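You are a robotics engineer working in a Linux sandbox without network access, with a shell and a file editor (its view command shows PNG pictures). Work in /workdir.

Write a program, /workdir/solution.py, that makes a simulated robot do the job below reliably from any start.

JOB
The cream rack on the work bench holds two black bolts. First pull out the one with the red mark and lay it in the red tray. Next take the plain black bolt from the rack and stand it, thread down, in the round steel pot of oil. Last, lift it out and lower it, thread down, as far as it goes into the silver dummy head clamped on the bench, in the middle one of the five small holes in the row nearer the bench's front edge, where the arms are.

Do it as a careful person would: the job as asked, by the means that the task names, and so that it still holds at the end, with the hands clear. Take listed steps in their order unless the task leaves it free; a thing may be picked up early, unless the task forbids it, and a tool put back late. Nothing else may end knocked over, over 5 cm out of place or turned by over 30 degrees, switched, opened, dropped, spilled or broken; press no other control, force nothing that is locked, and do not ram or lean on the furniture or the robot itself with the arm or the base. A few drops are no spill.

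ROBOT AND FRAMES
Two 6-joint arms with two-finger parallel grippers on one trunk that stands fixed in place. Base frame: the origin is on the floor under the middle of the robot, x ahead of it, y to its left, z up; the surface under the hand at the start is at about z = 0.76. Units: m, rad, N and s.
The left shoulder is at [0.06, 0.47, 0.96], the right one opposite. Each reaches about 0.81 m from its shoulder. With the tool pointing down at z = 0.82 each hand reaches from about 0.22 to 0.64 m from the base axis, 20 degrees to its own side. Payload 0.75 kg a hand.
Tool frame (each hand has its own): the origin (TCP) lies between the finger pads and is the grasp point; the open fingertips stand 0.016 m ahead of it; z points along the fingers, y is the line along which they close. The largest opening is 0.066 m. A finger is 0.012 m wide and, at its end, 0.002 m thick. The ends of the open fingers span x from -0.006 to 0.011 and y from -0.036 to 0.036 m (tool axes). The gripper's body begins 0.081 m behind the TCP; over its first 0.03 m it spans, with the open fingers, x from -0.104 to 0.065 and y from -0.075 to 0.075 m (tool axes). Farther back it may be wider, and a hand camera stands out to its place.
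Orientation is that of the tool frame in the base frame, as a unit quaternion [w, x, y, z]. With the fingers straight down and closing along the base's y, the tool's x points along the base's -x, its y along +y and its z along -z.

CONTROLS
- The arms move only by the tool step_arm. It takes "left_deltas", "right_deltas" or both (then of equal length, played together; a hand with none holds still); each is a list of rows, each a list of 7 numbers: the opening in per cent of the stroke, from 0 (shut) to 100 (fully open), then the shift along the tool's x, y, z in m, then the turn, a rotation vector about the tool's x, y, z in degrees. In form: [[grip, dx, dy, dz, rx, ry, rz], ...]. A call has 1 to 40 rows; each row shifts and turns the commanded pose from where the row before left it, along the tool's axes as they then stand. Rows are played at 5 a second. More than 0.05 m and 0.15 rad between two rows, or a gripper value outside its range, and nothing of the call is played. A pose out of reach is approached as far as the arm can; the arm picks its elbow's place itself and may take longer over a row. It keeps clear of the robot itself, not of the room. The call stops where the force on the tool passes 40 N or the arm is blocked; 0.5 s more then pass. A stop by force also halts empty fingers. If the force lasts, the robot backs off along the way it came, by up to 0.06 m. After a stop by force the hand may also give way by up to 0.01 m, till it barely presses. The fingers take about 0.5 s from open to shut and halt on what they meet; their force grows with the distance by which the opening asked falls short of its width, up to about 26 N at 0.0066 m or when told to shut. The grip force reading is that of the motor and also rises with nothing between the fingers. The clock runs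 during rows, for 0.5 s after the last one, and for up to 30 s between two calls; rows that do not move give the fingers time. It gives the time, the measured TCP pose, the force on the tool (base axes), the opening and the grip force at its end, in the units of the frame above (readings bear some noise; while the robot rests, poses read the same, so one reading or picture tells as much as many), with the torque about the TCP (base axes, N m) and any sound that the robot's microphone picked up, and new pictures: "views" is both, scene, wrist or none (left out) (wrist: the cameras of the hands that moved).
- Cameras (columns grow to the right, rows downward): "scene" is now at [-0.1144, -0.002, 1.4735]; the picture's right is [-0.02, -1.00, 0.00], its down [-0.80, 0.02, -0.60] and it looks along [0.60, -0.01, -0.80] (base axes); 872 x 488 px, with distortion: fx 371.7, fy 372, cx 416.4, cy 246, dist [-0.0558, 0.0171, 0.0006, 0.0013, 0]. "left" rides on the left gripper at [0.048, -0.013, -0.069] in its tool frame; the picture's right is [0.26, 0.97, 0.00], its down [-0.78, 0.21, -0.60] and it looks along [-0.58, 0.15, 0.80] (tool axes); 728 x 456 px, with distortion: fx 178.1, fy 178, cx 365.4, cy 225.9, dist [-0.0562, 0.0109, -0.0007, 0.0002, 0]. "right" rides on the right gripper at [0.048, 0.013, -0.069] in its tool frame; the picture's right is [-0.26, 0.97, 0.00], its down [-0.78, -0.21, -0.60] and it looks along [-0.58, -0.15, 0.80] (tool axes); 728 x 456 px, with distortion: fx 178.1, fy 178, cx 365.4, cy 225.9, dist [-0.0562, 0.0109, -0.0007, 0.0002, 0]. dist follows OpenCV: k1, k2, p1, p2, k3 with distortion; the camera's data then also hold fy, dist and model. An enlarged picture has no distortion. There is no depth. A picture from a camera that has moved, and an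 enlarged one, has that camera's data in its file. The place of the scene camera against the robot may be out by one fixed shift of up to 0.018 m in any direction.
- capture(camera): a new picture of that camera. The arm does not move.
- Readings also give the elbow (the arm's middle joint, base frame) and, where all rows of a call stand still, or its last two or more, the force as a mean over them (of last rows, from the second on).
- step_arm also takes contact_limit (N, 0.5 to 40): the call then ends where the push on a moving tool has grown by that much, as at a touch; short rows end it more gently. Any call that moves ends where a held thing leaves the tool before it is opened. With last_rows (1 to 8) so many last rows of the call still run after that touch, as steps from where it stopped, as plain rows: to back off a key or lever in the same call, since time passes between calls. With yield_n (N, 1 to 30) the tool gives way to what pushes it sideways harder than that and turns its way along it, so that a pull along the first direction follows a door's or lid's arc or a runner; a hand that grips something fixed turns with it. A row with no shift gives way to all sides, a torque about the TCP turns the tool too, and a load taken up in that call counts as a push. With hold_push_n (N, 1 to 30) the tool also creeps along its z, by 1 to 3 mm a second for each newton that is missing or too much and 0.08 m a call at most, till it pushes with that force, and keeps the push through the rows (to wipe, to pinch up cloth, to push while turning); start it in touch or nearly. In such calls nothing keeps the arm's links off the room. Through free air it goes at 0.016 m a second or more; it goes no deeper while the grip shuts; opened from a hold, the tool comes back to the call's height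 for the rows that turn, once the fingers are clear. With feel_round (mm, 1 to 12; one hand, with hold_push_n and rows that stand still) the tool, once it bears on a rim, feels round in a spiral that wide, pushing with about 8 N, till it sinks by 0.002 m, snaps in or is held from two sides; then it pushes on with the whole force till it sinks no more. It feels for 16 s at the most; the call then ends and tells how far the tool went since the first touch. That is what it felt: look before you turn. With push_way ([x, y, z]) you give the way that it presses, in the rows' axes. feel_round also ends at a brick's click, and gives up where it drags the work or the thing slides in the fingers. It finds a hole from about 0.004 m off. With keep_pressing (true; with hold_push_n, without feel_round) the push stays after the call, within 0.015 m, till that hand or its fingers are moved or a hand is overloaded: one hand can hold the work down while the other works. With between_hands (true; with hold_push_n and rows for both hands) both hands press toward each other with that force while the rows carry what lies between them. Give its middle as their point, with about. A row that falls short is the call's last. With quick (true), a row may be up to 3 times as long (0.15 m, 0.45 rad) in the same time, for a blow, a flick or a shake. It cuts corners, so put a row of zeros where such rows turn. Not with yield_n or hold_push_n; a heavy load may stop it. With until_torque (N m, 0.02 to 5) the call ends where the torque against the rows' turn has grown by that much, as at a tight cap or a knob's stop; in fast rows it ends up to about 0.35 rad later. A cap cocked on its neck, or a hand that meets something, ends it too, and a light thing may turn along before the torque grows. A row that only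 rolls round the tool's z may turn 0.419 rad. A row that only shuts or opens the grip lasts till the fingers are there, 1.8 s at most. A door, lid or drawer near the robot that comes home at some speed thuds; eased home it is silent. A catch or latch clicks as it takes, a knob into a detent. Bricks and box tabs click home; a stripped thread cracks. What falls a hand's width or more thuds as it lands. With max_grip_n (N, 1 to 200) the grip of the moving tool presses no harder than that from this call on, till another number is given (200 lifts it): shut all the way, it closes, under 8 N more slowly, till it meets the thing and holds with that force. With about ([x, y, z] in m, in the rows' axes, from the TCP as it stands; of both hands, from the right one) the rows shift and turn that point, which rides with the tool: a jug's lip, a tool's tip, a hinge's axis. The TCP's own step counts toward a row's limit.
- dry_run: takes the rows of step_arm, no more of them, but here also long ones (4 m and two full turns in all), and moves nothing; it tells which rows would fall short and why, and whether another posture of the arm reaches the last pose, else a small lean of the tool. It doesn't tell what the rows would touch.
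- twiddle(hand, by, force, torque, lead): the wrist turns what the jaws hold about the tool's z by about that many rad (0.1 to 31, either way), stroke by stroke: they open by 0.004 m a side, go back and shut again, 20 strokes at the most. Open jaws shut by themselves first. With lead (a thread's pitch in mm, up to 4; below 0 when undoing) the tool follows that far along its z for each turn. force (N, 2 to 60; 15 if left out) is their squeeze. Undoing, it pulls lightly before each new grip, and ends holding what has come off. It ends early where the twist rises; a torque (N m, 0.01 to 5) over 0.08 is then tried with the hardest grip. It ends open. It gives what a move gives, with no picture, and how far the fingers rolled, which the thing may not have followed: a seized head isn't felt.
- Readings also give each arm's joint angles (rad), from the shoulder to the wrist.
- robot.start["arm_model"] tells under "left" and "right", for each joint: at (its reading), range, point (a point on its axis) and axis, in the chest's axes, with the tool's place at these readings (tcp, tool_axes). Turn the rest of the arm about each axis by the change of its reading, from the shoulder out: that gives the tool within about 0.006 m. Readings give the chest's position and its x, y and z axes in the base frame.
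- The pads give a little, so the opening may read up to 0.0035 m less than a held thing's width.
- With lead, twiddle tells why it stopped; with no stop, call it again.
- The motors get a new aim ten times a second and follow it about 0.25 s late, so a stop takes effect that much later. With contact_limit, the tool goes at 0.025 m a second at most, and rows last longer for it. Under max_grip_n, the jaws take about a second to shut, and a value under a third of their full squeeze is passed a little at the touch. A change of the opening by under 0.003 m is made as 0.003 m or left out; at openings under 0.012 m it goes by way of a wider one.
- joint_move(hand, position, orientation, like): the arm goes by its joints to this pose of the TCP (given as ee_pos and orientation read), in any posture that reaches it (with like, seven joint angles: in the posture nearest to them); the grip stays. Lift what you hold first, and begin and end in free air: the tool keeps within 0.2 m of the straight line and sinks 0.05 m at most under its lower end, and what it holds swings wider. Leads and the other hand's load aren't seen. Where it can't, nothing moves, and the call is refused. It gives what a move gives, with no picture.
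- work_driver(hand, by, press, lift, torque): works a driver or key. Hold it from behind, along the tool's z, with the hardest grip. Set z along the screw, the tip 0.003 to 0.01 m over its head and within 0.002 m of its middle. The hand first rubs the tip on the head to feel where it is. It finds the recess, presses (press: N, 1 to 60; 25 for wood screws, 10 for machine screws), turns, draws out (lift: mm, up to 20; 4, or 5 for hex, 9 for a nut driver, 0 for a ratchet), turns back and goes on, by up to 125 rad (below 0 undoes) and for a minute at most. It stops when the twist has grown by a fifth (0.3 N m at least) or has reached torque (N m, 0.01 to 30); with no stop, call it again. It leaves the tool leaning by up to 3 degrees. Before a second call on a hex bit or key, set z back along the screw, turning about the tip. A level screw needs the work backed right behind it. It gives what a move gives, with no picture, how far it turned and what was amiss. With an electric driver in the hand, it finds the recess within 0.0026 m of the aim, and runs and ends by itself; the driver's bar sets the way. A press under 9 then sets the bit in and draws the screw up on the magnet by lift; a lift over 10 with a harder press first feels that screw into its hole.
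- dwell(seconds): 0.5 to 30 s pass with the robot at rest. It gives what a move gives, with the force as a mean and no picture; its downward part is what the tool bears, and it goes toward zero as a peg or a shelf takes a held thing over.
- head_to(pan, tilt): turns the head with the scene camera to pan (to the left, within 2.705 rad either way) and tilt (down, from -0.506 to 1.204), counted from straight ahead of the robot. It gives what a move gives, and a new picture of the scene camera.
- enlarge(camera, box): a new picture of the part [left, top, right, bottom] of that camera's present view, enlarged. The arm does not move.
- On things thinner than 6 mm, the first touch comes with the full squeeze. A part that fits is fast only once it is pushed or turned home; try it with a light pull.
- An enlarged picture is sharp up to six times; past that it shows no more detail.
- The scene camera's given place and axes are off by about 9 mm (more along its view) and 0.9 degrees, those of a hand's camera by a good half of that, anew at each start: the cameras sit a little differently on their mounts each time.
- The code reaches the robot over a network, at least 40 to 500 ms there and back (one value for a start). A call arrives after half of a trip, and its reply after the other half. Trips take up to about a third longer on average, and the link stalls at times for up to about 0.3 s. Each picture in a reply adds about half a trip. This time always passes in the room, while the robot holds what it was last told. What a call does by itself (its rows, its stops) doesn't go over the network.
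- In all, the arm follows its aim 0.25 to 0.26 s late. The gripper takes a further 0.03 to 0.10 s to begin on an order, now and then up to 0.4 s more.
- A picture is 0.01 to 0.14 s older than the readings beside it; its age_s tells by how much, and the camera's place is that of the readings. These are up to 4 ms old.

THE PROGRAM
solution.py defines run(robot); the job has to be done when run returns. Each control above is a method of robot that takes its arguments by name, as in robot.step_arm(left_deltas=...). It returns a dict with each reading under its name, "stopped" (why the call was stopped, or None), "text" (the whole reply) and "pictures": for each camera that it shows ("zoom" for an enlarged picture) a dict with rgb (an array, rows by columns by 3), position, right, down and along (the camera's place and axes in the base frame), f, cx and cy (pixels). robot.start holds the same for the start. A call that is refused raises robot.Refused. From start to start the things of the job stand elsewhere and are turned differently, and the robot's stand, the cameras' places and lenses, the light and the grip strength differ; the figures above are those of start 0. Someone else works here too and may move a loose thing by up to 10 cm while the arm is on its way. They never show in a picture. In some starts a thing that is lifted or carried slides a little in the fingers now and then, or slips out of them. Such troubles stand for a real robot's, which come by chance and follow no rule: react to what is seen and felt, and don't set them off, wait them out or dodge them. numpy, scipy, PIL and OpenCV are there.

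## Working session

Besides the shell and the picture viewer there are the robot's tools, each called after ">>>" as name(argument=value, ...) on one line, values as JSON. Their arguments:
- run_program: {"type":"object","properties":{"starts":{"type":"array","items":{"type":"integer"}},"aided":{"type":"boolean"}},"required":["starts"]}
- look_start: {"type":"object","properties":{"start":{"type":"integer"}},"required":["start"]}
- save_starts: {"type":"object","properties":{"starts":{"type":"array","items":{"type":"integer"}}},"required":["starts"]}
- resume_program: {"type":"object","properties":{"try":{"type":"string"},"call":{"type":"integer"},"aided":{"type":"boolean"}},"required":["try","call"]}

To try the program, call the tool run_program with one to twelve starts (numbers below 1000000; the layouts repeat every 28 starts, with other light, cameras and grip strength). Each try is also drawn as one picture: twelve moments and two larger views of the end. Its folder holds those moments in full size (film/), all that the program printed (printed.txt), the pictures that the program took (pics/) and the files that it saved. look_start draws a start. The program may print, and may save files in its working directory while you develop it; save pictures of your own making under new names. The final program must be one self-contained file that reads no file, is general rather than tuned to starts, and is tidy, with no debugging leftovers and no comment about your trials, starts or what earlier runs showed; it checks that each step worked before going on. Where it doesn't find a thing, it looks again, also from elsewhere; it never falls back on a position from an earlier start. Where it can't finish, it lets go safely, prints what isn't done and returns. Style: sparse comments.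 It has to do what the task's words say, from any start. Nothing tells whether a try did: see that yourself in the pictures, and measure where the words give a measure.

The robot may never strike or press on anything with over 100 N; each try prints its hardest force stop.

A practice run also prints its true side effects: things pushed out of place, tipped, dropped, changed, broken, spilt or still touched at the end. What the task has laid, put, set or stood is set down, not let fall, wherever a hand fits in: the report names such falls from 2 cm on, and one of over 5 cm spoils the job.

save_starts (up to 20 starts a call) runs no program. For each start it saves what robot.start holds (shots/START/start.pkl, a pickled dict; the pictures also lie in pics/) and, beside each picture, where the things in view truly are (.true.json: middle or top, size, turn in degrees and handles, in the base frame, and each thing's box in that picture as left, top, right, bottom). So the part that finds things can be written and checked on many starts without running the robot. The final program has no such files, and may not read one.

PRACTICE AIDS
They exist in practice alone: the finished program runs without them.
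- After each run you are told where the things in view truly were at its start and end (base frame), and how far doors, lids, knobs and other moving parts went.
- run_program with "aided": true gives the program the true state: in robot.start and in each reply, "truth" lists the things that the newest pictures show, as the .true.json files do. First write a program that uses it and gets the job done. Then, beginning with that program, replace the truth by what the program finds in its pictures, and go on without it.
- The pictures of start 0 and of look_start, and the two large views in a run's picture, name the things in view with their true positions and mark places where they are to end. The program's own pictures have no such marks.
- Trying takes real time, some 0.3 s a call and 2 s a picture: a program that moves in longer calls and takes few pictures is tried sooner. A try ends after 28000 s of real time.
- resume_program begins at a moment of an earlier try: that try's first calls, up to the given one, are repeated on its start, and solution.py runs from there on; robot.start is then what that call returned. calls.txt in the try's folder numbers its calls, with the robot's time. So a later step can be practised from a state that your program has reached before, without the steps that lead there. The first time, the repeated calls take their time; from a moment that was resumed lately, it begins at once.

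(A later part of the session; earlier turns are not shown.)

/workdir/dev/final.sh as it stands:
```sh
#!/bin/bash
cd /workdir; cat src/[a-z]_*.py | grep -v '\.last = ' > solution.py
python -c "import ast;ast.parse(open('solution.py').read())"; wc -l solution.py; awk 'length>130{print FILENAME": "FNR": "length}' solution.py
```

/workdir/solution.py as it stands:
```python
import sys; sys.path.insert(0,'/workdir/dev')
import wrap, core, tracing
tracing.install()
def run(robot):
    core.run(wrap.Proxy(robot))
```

>>> run_program(starts=[3474,4034,27,4062], aided=true)

```text
start 3474: the program ran to its end; ended at 508 s after 228 calls; force stops 0; side effects: none; picture: runs/055_start3474/film.png
truly, at the start (base frame, m): red-marked reject bolt middle [0.55, -0.262, 0.837], turned 48.0 degrees; reject tray top [0.375, 0.022, 0.764], turned 158.0 degrees; head bolt middle [0.5, -0.218, 0.837], turned -90.0 degrees; steel oil pot middle [0.343, -0.192, 0.79], turned 7.0 degrees; red parts tray middle [0.375, 0.022, 0.78], turned 158.0 degrees; dummy head on the bench middle [0.63, 0.083, 0.843], turned -90.0 degrees; black run-in button middle [0.515, -0.353, 0.836], slid to -0.0 (shut 0.0, open 0.004); green run-out button middle [0.515, -0.413, 0.836], slid to -0.0 (shut 0.0, open 0.004); right seat foot middle [0.52, 0.441, 0.89], slid to -0.0 (shut 0.0, open 0.003)
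truly, at the end (base frame, m): red-marked reject bolt middle [0.378, 0.024, 0.771], turned -118.0 degrees; reject tray top [0.375, 0.022, 0.764], turned 158.0 degrees; head bolt middle [0.582, 0.095, 0.843], turned -52.0 degrees; steel oil pot middle [0.343, -0.192, 0.79], turned 7.0 degrees; probe tool zero button middle [0.518, 0.453, 1.016], slid to -0.0 (shut 0.0, open 0.004); probe tool slide switch middle [0.518, 0.497, 1.016], slid to 0.0 (shut 0.0, open 0.012); right seat foot middle [0.52, 0.441, 0.89], slid to -0.0 (shut 0.0, open 0.003); multi-probe tool middle [0.531, 0.585, 0.973], turned -90.0 degrees; green run-out button middle [0.515, -0.413, 0.836], slid to -0.0 (shut 0.0, open 0.004); fifth probe middle [0.52, 0.393, 0.845], slid to -0.0 (shut 0.0, open 0.014); black run-in button middle [0.515, -0.353, 0.836], slid to -0.0 (shut 0.0, open 0.004); fourth probe middle [0.52, 0.489, 0.845], slid to -0.0 (shut 0.0, open 0.014); third probe middle [0.52, 0.585, 0.845], slid to -0.0 (shut 0.0, open 0.014); second probe middle [0.52, 0.681, 0.845], slid to -0.0 (shut 0.0, open 0.014); left seat foot middle [0.52, 0.729, 0.89], slid to -0.0 (shut 0.0, open 0.003); main switch middle [0.655, -0.383, 0.844], turned to 90.0 degrees (shut 0.0, open 90.0)
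truly, parts that move: black run-in button slides from 0 (shut) to 4 (open) mm: -0 at the start, -0 to -0 on the way, -0 at the end; green run-out button slides from 0 (shut) to 4 (open) mm: -0 at the start, -0 to -0 on the way, -0 at the end; right seat foot slides from 0 (shut) to 3 (open) mm: -0 at the start, -0 to -0 on the way, -0 at the end; main switch turns from 0 (shut) to 90 (open) degrees: 90 at the start, 90 to 90 on the way, 90 at the end; fourth probe slides from 0 (shut) to 14 (open) mm: -0 at the start, -0 to -0 on the way, -0 at the end; third probe slides from 0 (shut) to 14 (open) mm: -0 at the start, -0 to -0 on the way, -0 at the end; second probe slides from 0 (shut) to 14 (open) mm: -0 at the start, -0 to -0 on the way, -0 at the end; probe tool zero button slides from 0 (shut) to 4 (open) mm: -0 at the start, -0 to -0 on the way, -0 at the end
Done

start 4034: the program ran to its end; ended at 404 s after 199 calls; force stops 0; side effects: none; picture: runs/055_start4034/film.png
truly, at the start (base frame, m): red-marked reject bolt middle [0.55, -0.262, 0.837], turned 48.0 degrees; reject tray top [0.375, 0.022, 0.764], turned 158.0 degrees; head bolt middle [0.5, -0.218, 0.837], turned -90.0 degrees; steel oil pot middle [0.343, -0.192, 0.79], turned 7.0 degrees; black run-in button middle [0.515, -0.352, 0.836], slid to -0.0 (shut 0.0, open 0.004); green run-out button middle [0.515, -0.412, 0.836], slid to -0.0 (shut 0.0, open 0.004); red parts tray middle [0.375, 0.022, 0.78], turned 158.0 degrees; main switch middle [0.655, -0.382, 0.844], turned to 90.0 degrees (shut 0.0, open 90.0); bolt rack middle [0.6, -0.24, 0.79], turned -90.0 degrees; red emergency stop button middle [0.75, -0.382, 0.857], slid to 0.0 (shut 0.0, open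 0.008); dummy head on the bench middle [0.63, 0.083, 0.843], turned -90.0 degrees
truly, at the end (base frame, m): red-marked reject bolt middle [0.38, 0.025, 0.771], turned -130.0 degrees; reject tray top [0.375, 0.022, 0.764], turned 158.0 degrees; head bolt middle [0.583, 0.096, 0.843], turned -76.0 degrees; steel oil pot middle [0.343, -0.192, 0.79], turned 7.0 degrees; probe tool zero button middle [0.518, 0.453, 1.016], slid to -0.0 (shut 0.0, open 0.004); probe tool slide switch middle [0.518, 0.497, 1.016], slid to 0.0 (shut 0.0, open 0.012); right seat foot middle [0.52, 0.441, 0.89], slid to -0.0 (shut 0.0, open 0.003); multi-probe tool middle [0.531, 0.585, 0.973], turned -90.0 degrees; green run-out button middle [0.515, -0.412, 0.836], slid to -0.0 (shut 0.0, open 0.004); fifth probe middle [0.52, 0.393, 0.845], slid to -0.0 (shut 0.0, open 0.014); black run-in button middle [0.515, -0.352, 0.836], slid to -0.0 (shut 0.0, open 0.004); fourth probe middle [0.52, 0.489, 0.845], slid to -0.0 (shut 0.0, open 0.014); third probe middle [0.52, 0.585, 0.845], slid to -0.0 (shut 0.0, open 0.014); second probe middle [0.52, 0.681, 0.845], slid to -0.0 (shut 0.0, open 0.014); main switch middle [0.655, -0.382, 0.844], turned to 90.0 degrees (shut 0.0, open 90.0)
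truly, parts that move: black run-in button slides from 0 (shut) to 4 (open) mm: -0 at the start, -0 to -0 on the way, -0 at the end; green run-out button slides from 0 (shut) to 4 (open) mm: -0 at the start, -0 to -0 on the way, -0 at the end; main switch turns from 0 (shut) to 90 (open) degrees: 90 at the start, 90 to 90 on the way, 90 at the end; red emergency stop button slides from 0 (shut) to 8 (open) mm: 0 at the start, 0 to 0 on the way, 0 at the end; probe tool zero button slides from 0 (shut) to 4 (open) mm: -0 at the start, -0 to -0 on the way, -0 at the end; probe tool slide switch slides from 0 (shut) to 12 (open) mm: 0 at the start, 0 to 0 on the way, 0 at the end; fourth probe slides from 0 (shut) to 14 (open) mm: -0 at the start, -0 to -0 on the way, -0 at the end; third probe slides from 0 (shut) to 14 (open) mm: -0 at the start, -0 to -0 on the way, -0 at the end
Done

start 27: the program ran to its end; ended at 399 s after 203 calls; force stops 0; side effects: none; picture: runs/055_start27/film.png
truly, at the start (base frame, m): red-marked reject bolt middle [0.55, -0.212, 0.837], turned 48.0 degrees; reject tray top [0.39, 0.096, 0.764], turned -2.0 degrees; head bolt middle [0.5, -0.168, 0.837], turned -90.0 degrees; steel oil pot middle [0.291, -0.056, 0.79], turned -56.0 degrees; black run-in button middle [0.515, -0.303, 0.836], slid to -0.0 (shut 0.0, open 0.004); red parts tray middle [0.39, 0.096, 0.78], turned -2.0 degrees; green run-out button middle [0.515, -0.363, 0.836], slid to -0.0 (shut 0.0, open 0.004); bolt rack middle [0.6, -0.19, 0.79], turned -90.0 degrees; main switch middle [0.655, -0.333, 0.844], turned to 90.0 degrees (shut 0.0, open 90.0); dummy head on the bench middle [0.63, 0.133, 0.843], turned -90.0 degrees
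truly, at the end (base frame, m): red-marked reject bolt middle [0.392, 0.126, 0.771], turned 79.0 degrees; reject tray top [0.39, 0.096, 0.764], turned -2.0 degrees; head bolt middle [0.583, 0.145, 0.843], turned -12.0 degrees; steel oil pot middle [0.291, -0.056, 0.79], turned -56.0 degrees; probe tool zero button middle [0.518, 0.503, 1.016], slid to -0.0 (shut 0.0, open 0.004); multi-probe tool middle [0.531, 0.635, 0.973], turned -90.0 degrees; green run-out button middle [0.515, -0.363, 0.836], slid to -0.0 (shut 0.0, open 0.004); fourth probe middle [0.52, 0.539, 0.845], slid to -0.0 (shut 0.0, open 0.014); black run-in button middle [0.515, -0.303, 0.836], slid to -0.0 (shut 0.0, open 0.004); third probe middle [0.52, 0.635, 0.845], slid to -0.0 (shut 0.0, open 0.014)
truly, parts that move: black run-in button slides from 0 (shut) to 4 (open) mm: -0 at the start, -0 to -0 on the way, -0 at the end; green run-out button slides from 0 (shut) to 4 (open) mm: -0 at the start, -0 to -0 on the way, -0 at the end; main switch turns from 0 (shut) to 90 (open) degrees: 90 at the start, 90 to 90 on the way, 90 at the end; probe tool zero button slides from 0 (shut) to 4 (open) mm: -0 at the start, -0 to -0 on the way, -0 at the end; probe tool slide switch slides from 0 (shut) to 12 (open) mm: 0 at the start, 0 to 0 on the way, 0 at the end; fourth probe slides from 0 (shut) to 14 (open) mm: -0 at the start, -0 to -0 on the way, -0 at the end; third probe slides from 0 (shut) to 14 (open) mm: -0 at the start, -0 to -0 on the way, -0 at the end; right seat foot slides from 0 (shut) to 3 (open) mm: -0 at the start, -0 to -0 on the way, -0 at the end
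Done

start 4062: the program ran to its end; ended at 472 s after 224 calls; force stops 0; side effects: none; picture: runs/055_start4062/film.png
truly, at the start (base frame, m): red-marked reject bolt middle [0.55, -0.262, 0.837], turned 48.0 degrees; reject tray top [0.375, 0.022, 0.764], turned 158.0 degrees; head bolt middle [0.5, -0.218, 0.837], turned -90.0 degrees; steel oil pot middle [0.343, -0.192, 0.79], turned 7.0 degrees; red parts tray middle [0.375, 0.022, 0.78], turned 158.0 degrees; dummy head on the bench middle [0.63, 0.083, 0.843], turned -90.0 degrees; black run-in button middle [0.515, -0.353, 0.836], slid to -0.0 (shut 0.0, open 0.004); green run-out button middle [0.515, -0.413, 0.836], slid to -0.0 (shut 0.0, open 0.004); right seat foot middle [0.52, 0.441, 0.89], slid to -0.0 (shut 0.0, open 0.003)
truly, at the end (base frame, m): red-marked reject bolt middle [0.367, 0.011, 0.771], turned 56.0 degrees; reject tray top [0.375, 0.022, 0.764], turned 158.0 degrees; head bolt middle [0.583, 0.094, 0.843], turned -47.0 degrees; steel oil pot middle [0.343, -0.192, 0.79], turned 7.0 degrees; probe tool zero button middle [0.518, 0.453, 1.016], slid to -0.0 (shut 0.0, open 0.004); probe tool slide switch middle [0.518, 0.497, 1.016], slid to 0.0 (shut 0.0, open 0.012); right seat foot middle [0.52, 0.441, 0.89], slid to -0.0 (shut 0.0, open 0.003); multi-probe tool middle [0.531, 0.585, 0.973], turned -90.0 degrees; green run-out button middle [0.515, -0.413, 0.836], slid to -0.0 (shut 0.0, open 0.004); fifth probe middle [0.52, 0.393, 0.845], slid to -0.0 (shut 0.0, open 0.014); black run-in button middle [0.515, -0.353, 0.836], slid to -0.0 (shut 0.0, open 0.004); fourth probe middle [0.52, 0.489, 0.845], slid to -0.0 (shut 0.0, open 0.014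); third probe middle [0.52, 0.585, 0.845], slid to -0.0 (shut 0.0, open 0.014); second probe middle [0.52, 0.681, 0.845], slid to -0.0 (shut 0.0, open 0.014); main switch middle [0.655, -0.383, 0.844], turned to 90.0 degrees (shut 0.0, open 90.0)
truly, parts that move: black run-in button slides from 0 (shut) to 4 (open) mm: -0 at the start, -0 to -0 on the way, -0 at the end; green run-out button slides from 0 (shut) to 4 (open) mm: -0 at the start, -0 to -0 on the way, -0 at the end; right seat foot slides from 0 (shut) to 3 (open) mm: -0 at the start, -0 to -0 on the way, -0 at the end; main switch turns from 0 (shut) to 90 (open) degrees: 90 at the start, 90 to 90 on the way, 90 at the end; fourth probe slides from 0 (shut) to 14 (open) mm: -0 at the start, -0 to -0 on the way, -0 at the end; third probe slides from 0 (shut) to 14 (open) mm: -0 at the start, -0 to -0 on the way, -0 at the end; second probe slides from 0 (shut) to 14 (open) mm: -0 at the start, -0 to -0 on the way, -0 at the end; probe tool zero button slides from 0 (shut) to 4 (open) mm: -0 at the start, -0 to -0 on the way, -0 at the end
Done
```

```bash
cd /workdir && for s in 3474 4034 27 4062; do echo "--- $s"; sed -n '/== lay_in_tray/,/== stand_in_pot/p' runs/055_start$s/log.txt | grep -E "measure|TROUBLE|travel left|seized|hand_over" | cut -c1-210; grep TROUBLE runs/055_start$s/log.txt; done
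```

```text
--- 3474
#80 measure True [17.5 30. ] red-marked centre [ 551.4 -273.   836.6] tilt 0.1 [-0.  -0.1] truth(#80) [ 550. -262.  837.] tilt 0
#83 seized red-marked centre [ 551.7 -273.3  836.6] tilt 0.3 [-0.2  0.1] grip h 96.7 slant 34.8 ahead 1.3 y 0.0
#101   travel left [-55.  -2.  86.   0.  71.  -0.] [ 306.  107. 1120.]
#105   travel left [-12. -29. 111.  -0.  89.   0.] [ 299.  407. 1102.]
#105 measure True [14.9 28. ] red-marked centre [388.6  10.1 831.3] tilt 79.1 [-52.4  20.5] grip h 101.7 slant 40.0 ahead 0.2 y 0.4 truth(#103) [379.  21. 832.] tilt 82
#121   travel left [-16.  -2. 125. -67.  56. 109.] [380. 226. 990.]
#125   travel left [-12. -30. 111.   0.  89.  -0.] [ 298.  407. 1103.]
#125 measure True [19.3 33. ] red-marked centre [382.2  14.4 836.1] tilt 85.4 [-52.7  22.1] grip h 99.2 slant 38.8 ahead 3.3 y 0.7 truth(#123) [377.  24. 836.] tilt 86
#140 measure True [23.5 48. ] red-marked centre [382.9  16.5 771.1] tilt 88.1 [-52.9  21.9] truth(#140) [378.  24. 771.] tilt 88
--- 4034
#80 measure True [18.4 30. ] red-marked centre [ 553.2 -272.   835.7] tilt 0.7 [-0.6  0.1] truth(#80) [ 550. -262.  837.] tilt 0
#83 seized red-marked centre [ 553.3 -272.1  835.8] tilt 0.9 [-0.8  0.4] grip h 96.3 slant 34.9 ahead 0.8 y 0.0
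#101   travel left [-54.  -2.  85.   0.  72.   0.] [ 307.  109. 1126.]
#105   travel left [-12. -29. 111.   0.  89.   0.] [ 298.  408. 1101.]
#105 measure True [15.3 27. ] red-marked centre [389.7  12.4 836.8] tilt 83.4 [-52.6  21.8] grip h 100.0 slant 36.0 ahead 1.0 y 0.3 truth(#103) [380.  22. 839.] tilt 84
#119 measure True [25.4 50. ] red-marked centre [387.7  19.  771.1] tilt 88.1 [-52.4  23.1] truth(#119) [380.  25. 771.] tilt 88
--- 27
#80 measure True [19.8 30. ] red-marked centre [ 545.3 -210.8  837.3] tilt 0.3 [-0.   0.3] truth(#80) [ 550. -212.  837.] tilt 0
#83 seized red-marked centre [ 546.1 -211.   837.3] tilt 0.4 [-0.2  0.3] grip h 104.5 slant 35.0 ahead 0.8 y 0.0
#103   travel left [-49. -28. 132.  -0.  36.   0.] [ 275.  225. 1022.]
#107   travel left [-12. -29. 110.  -0.  89.   0.] [ 285.  418. 1099.]
#107 measure True [17.6 35. ] red-marked centre [391.3  96.2 829.6] tilt 82.6 [-56.8   1.1] grip h 108.2 slant 36.1 ahead 2.0 y 1.1 truth(#105) [392.  96. 831.] tilt 83
#121 measure True [22.1 48. ] red-marked centre [384.2 130.9 771.1] tilt 88.1 [-56.4  10.1] truth(#121) [392. 126. 771.] tilt 88
--- 4062
#80 measure True [18.3 30. ] red-marked centre [ 551.6 -273.   836.8] tilt 0.5 [-0.4  0.2] truth(#80) [ 550. -262.  837.] tilt 0
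#83 seized red-marked centre [ 551.3 -272.8  836.8] tilt 0.5 [-0.4  0.2] grip h 96.4 slant 35.2 ahead 0.4 y -0.0
#101   travel left [-55.  -3.  87.   0.  71.  -0.] [ 306.  108. 1118.]
#105   travel left [-12. -30. 111.  -0.  89.   0.] [ 298.  407. 1102.]
#105 measure True [15.6 28. ] red-marked centre [391.9  11.3 818.5] tilt 76.9 [-52.   20.1] grip h 108.1 slant 42.2 ahead 7.2 y 1.5 truth(#103) [382.  23. 822.] tilt 79
#121   travel left [-16.  -2. 126. -67.  56. 109.] [378. 228. 989.]
#125   travel left [-12. -30. 110.   0.  89.  -0.] [ 299.  407. 1104.]
#125 measure True [21.3 37. ] red-marked centre [380.7  17.6 836.3] tilt 82.7 [-45.3  34.3] grip h 106.5 slant 43.2 ahead 7.6 y 2.0 truth(#123) [373.  30. 838.] tilt 83
#139 measure True [21.6 40. ] red-marked centre [373.1   5.9 771.1] tilt 88.1 [-48.6  30.3] truth(#139) [367.  11. 771.] tilt 88
```

```bash
cd /workdir && bash dev/final.sh && grep -n '.\{121,\}' solution.py; grep -nE "print\(|open\(|pickle|truth|sys\.|\.last\b" solution.py; grep -n "#" solution.py | cut -c1-170; python3 -m pyflakes solution.py 2>&1 | head; sed -n 1,60p solution.py; cp solution.py tmp/cand_056.py
```

```text
1830 solution.py
1812:                print(f'Trouble: {trouble}')
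1828:            print('Not done:', '; '.join(list(steps)[count:]))
1830:    print('Done')
21:# Sizes of the things, in m.
32:# Holes as x, y, z and radius, from the middle of the top face.
39:# The robot. Joint angles are kept with the right arm's signs and without the fixed third joint.
54:# ---------------------------------------------------------------- geometry
126:# ---------------------------------------------------------------- kinematics
179:# ---------------------------------------------------------------- clearance
191:# Sections through a finger: z, least x, greatest x, thickness.
246:# ---------------------------------------------------------------- pictures
454:# ---------------------------------------------------------------- calibration
459:    # Shift and tilt of the base, joint offsets, sag under load, link lengths, camera mount.
548:                return (off - np.clip(off, -1.5, 1.5).mean()) / noise  # blur shifts all rims alike
578:# ---------------------------------------------------------------- finding things
647:# Places along a bolt at which its outline is tested, and its radius there.
819:# ---------------------------------------------------------------- arms
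955:# ---------------------------------------------------------------- the cell
960:    # Where the hands go to be calibrated: place from the head, swerve, pitch and roll in degrees.
1020:    # Obstacles
1074:            if abs(arm.q[4]) < 8 * DEG:  # rows can stick where the wrist is straight
1124:# ---------------------------------------------------------------- planning
1279:# ---------------------------------------------------------------- handling bolts
1284:    # Cost, height over the tip, slant, and how far ahead of the TCP the bolt is.
1292:    # Spreads for measure_bolt.
1303:        if spare.lost:  # the fence beyond the bench's end looks like bolts
1543:        if bolt.shown_in(views[0]) < 4:  # one view alone can miss a slide in the fingers
1563:            if np.abs(arm.q - above).max() > 0.05:  # the arm had to clear the view
1595:# ---------------------------------------------------------------- the job
1707:        self.release(bolt, 0.017)  # the fingers stop the bolt if it rocks
python3.13: No module named pyflakes
"""Put the red-marked bolt in the tray, oil the plain bolt and set it in the dummy head.

The arms and cameras are calibrated on the hole patterns of the head and the rack.
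All places are in the frame that this gives: the base frame with the bench at BENCH.
"""
import contextlib
import functools
import itertools
from collections import namedtuple

import cv2
import numpy as np
from scipy.ndimage import map_coordinates
from scipy.optimize import least_squares
from scipy.spatial.transform import Rotation
from scipy.special import expit

UP = np.array([0.0, 0.0, 1.0])
DEG = np.pi / 180

# Sizes of the things, in m.
BENCH = 0.76
BENCH_MIDDLE, BENCH_HALF = np.array([0.5, 0.1, BENCH]), np.array([0.34, 0.7, 0.2])
HEAD_TOP, RACK_TOP = BENCH + 0.114, BENCH + 0.06
RACK_FLOOR = BENCH + 0.006
HOLE_DEPTH = 0.102
BOLT_LENGTH, SHANK_LENGTH, THREAD_LENGTH = 0.142, 0.129, 0.04
BOLT_ENDS = np.outer((0, BOLT_LENGTH), UP)
POT_RIM, POT_FLOOR, POT_RADIUS = BENCH + 0.06, BENCH + 0.004, 0.039
OIL_LEVEL, OIL_RADIUS = BENCH + 0.008, 0.036
TRAY_RIM, TRAY_FLOOR, TRAY_HALF, TRAY_DRAFT = BENCH + 0.04, BENCH + 0.004, np.array([0.085, 0.055]), 0.04
# Holes as x, y, z and radius, from the middle of the top face.
HOLES = {
    'head': np.array([(0, 0.096 * k, 0, 0.0265) for k in (-1.5, -0.5, 0.5, 1.5)]
                     + [(x, 0.096 * k, -0.001, 0.0057) for x in (-0.0477, 0.0477) for k in range(-2, 3)]),
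    'rack': np.array([(0.05 * k, y, 0, 0.0063) for k in range(-2, 3) for y in (-0.022, 0.022)]),
}

# The robot. Joint angles are kept with the right arm's signs and without the fixed third joint.
HANDS = ('right', 'left')
OTHER = {'right': 'left', 'left': 'right'}
SHOULDER = {'right': np.array([0.06, -0.47, 0.96]), 'left': np.array([0.06, 0.47, 0.96])}
SIGN = {'right': np.ones(6), 'left': np.array([-1, 1, 1, -1, 1, -1.0])}
ELBOW_OFFSET, UPPER_ARM, FOREARM, HAND_LENGTH = 0.05955, 0.3, 0.3, 0.1998
LOWEST = np.array([-2.3, -1.75, 0.62, -2.99, -1.77, -2.99])
HIGHEST = np.array([2.3, 1.19, 3.05, 2.99, 2.14, 2.99])
STROKE = 0.066


class Trouble(Exception):
    """A step did not work."""


# ---------------------------------------------------------------- geometry

def unit(v):
    v = np.asarray(v, float)
    return v / np.linalg.norm(v, axis=-1, keepdims=True)
```

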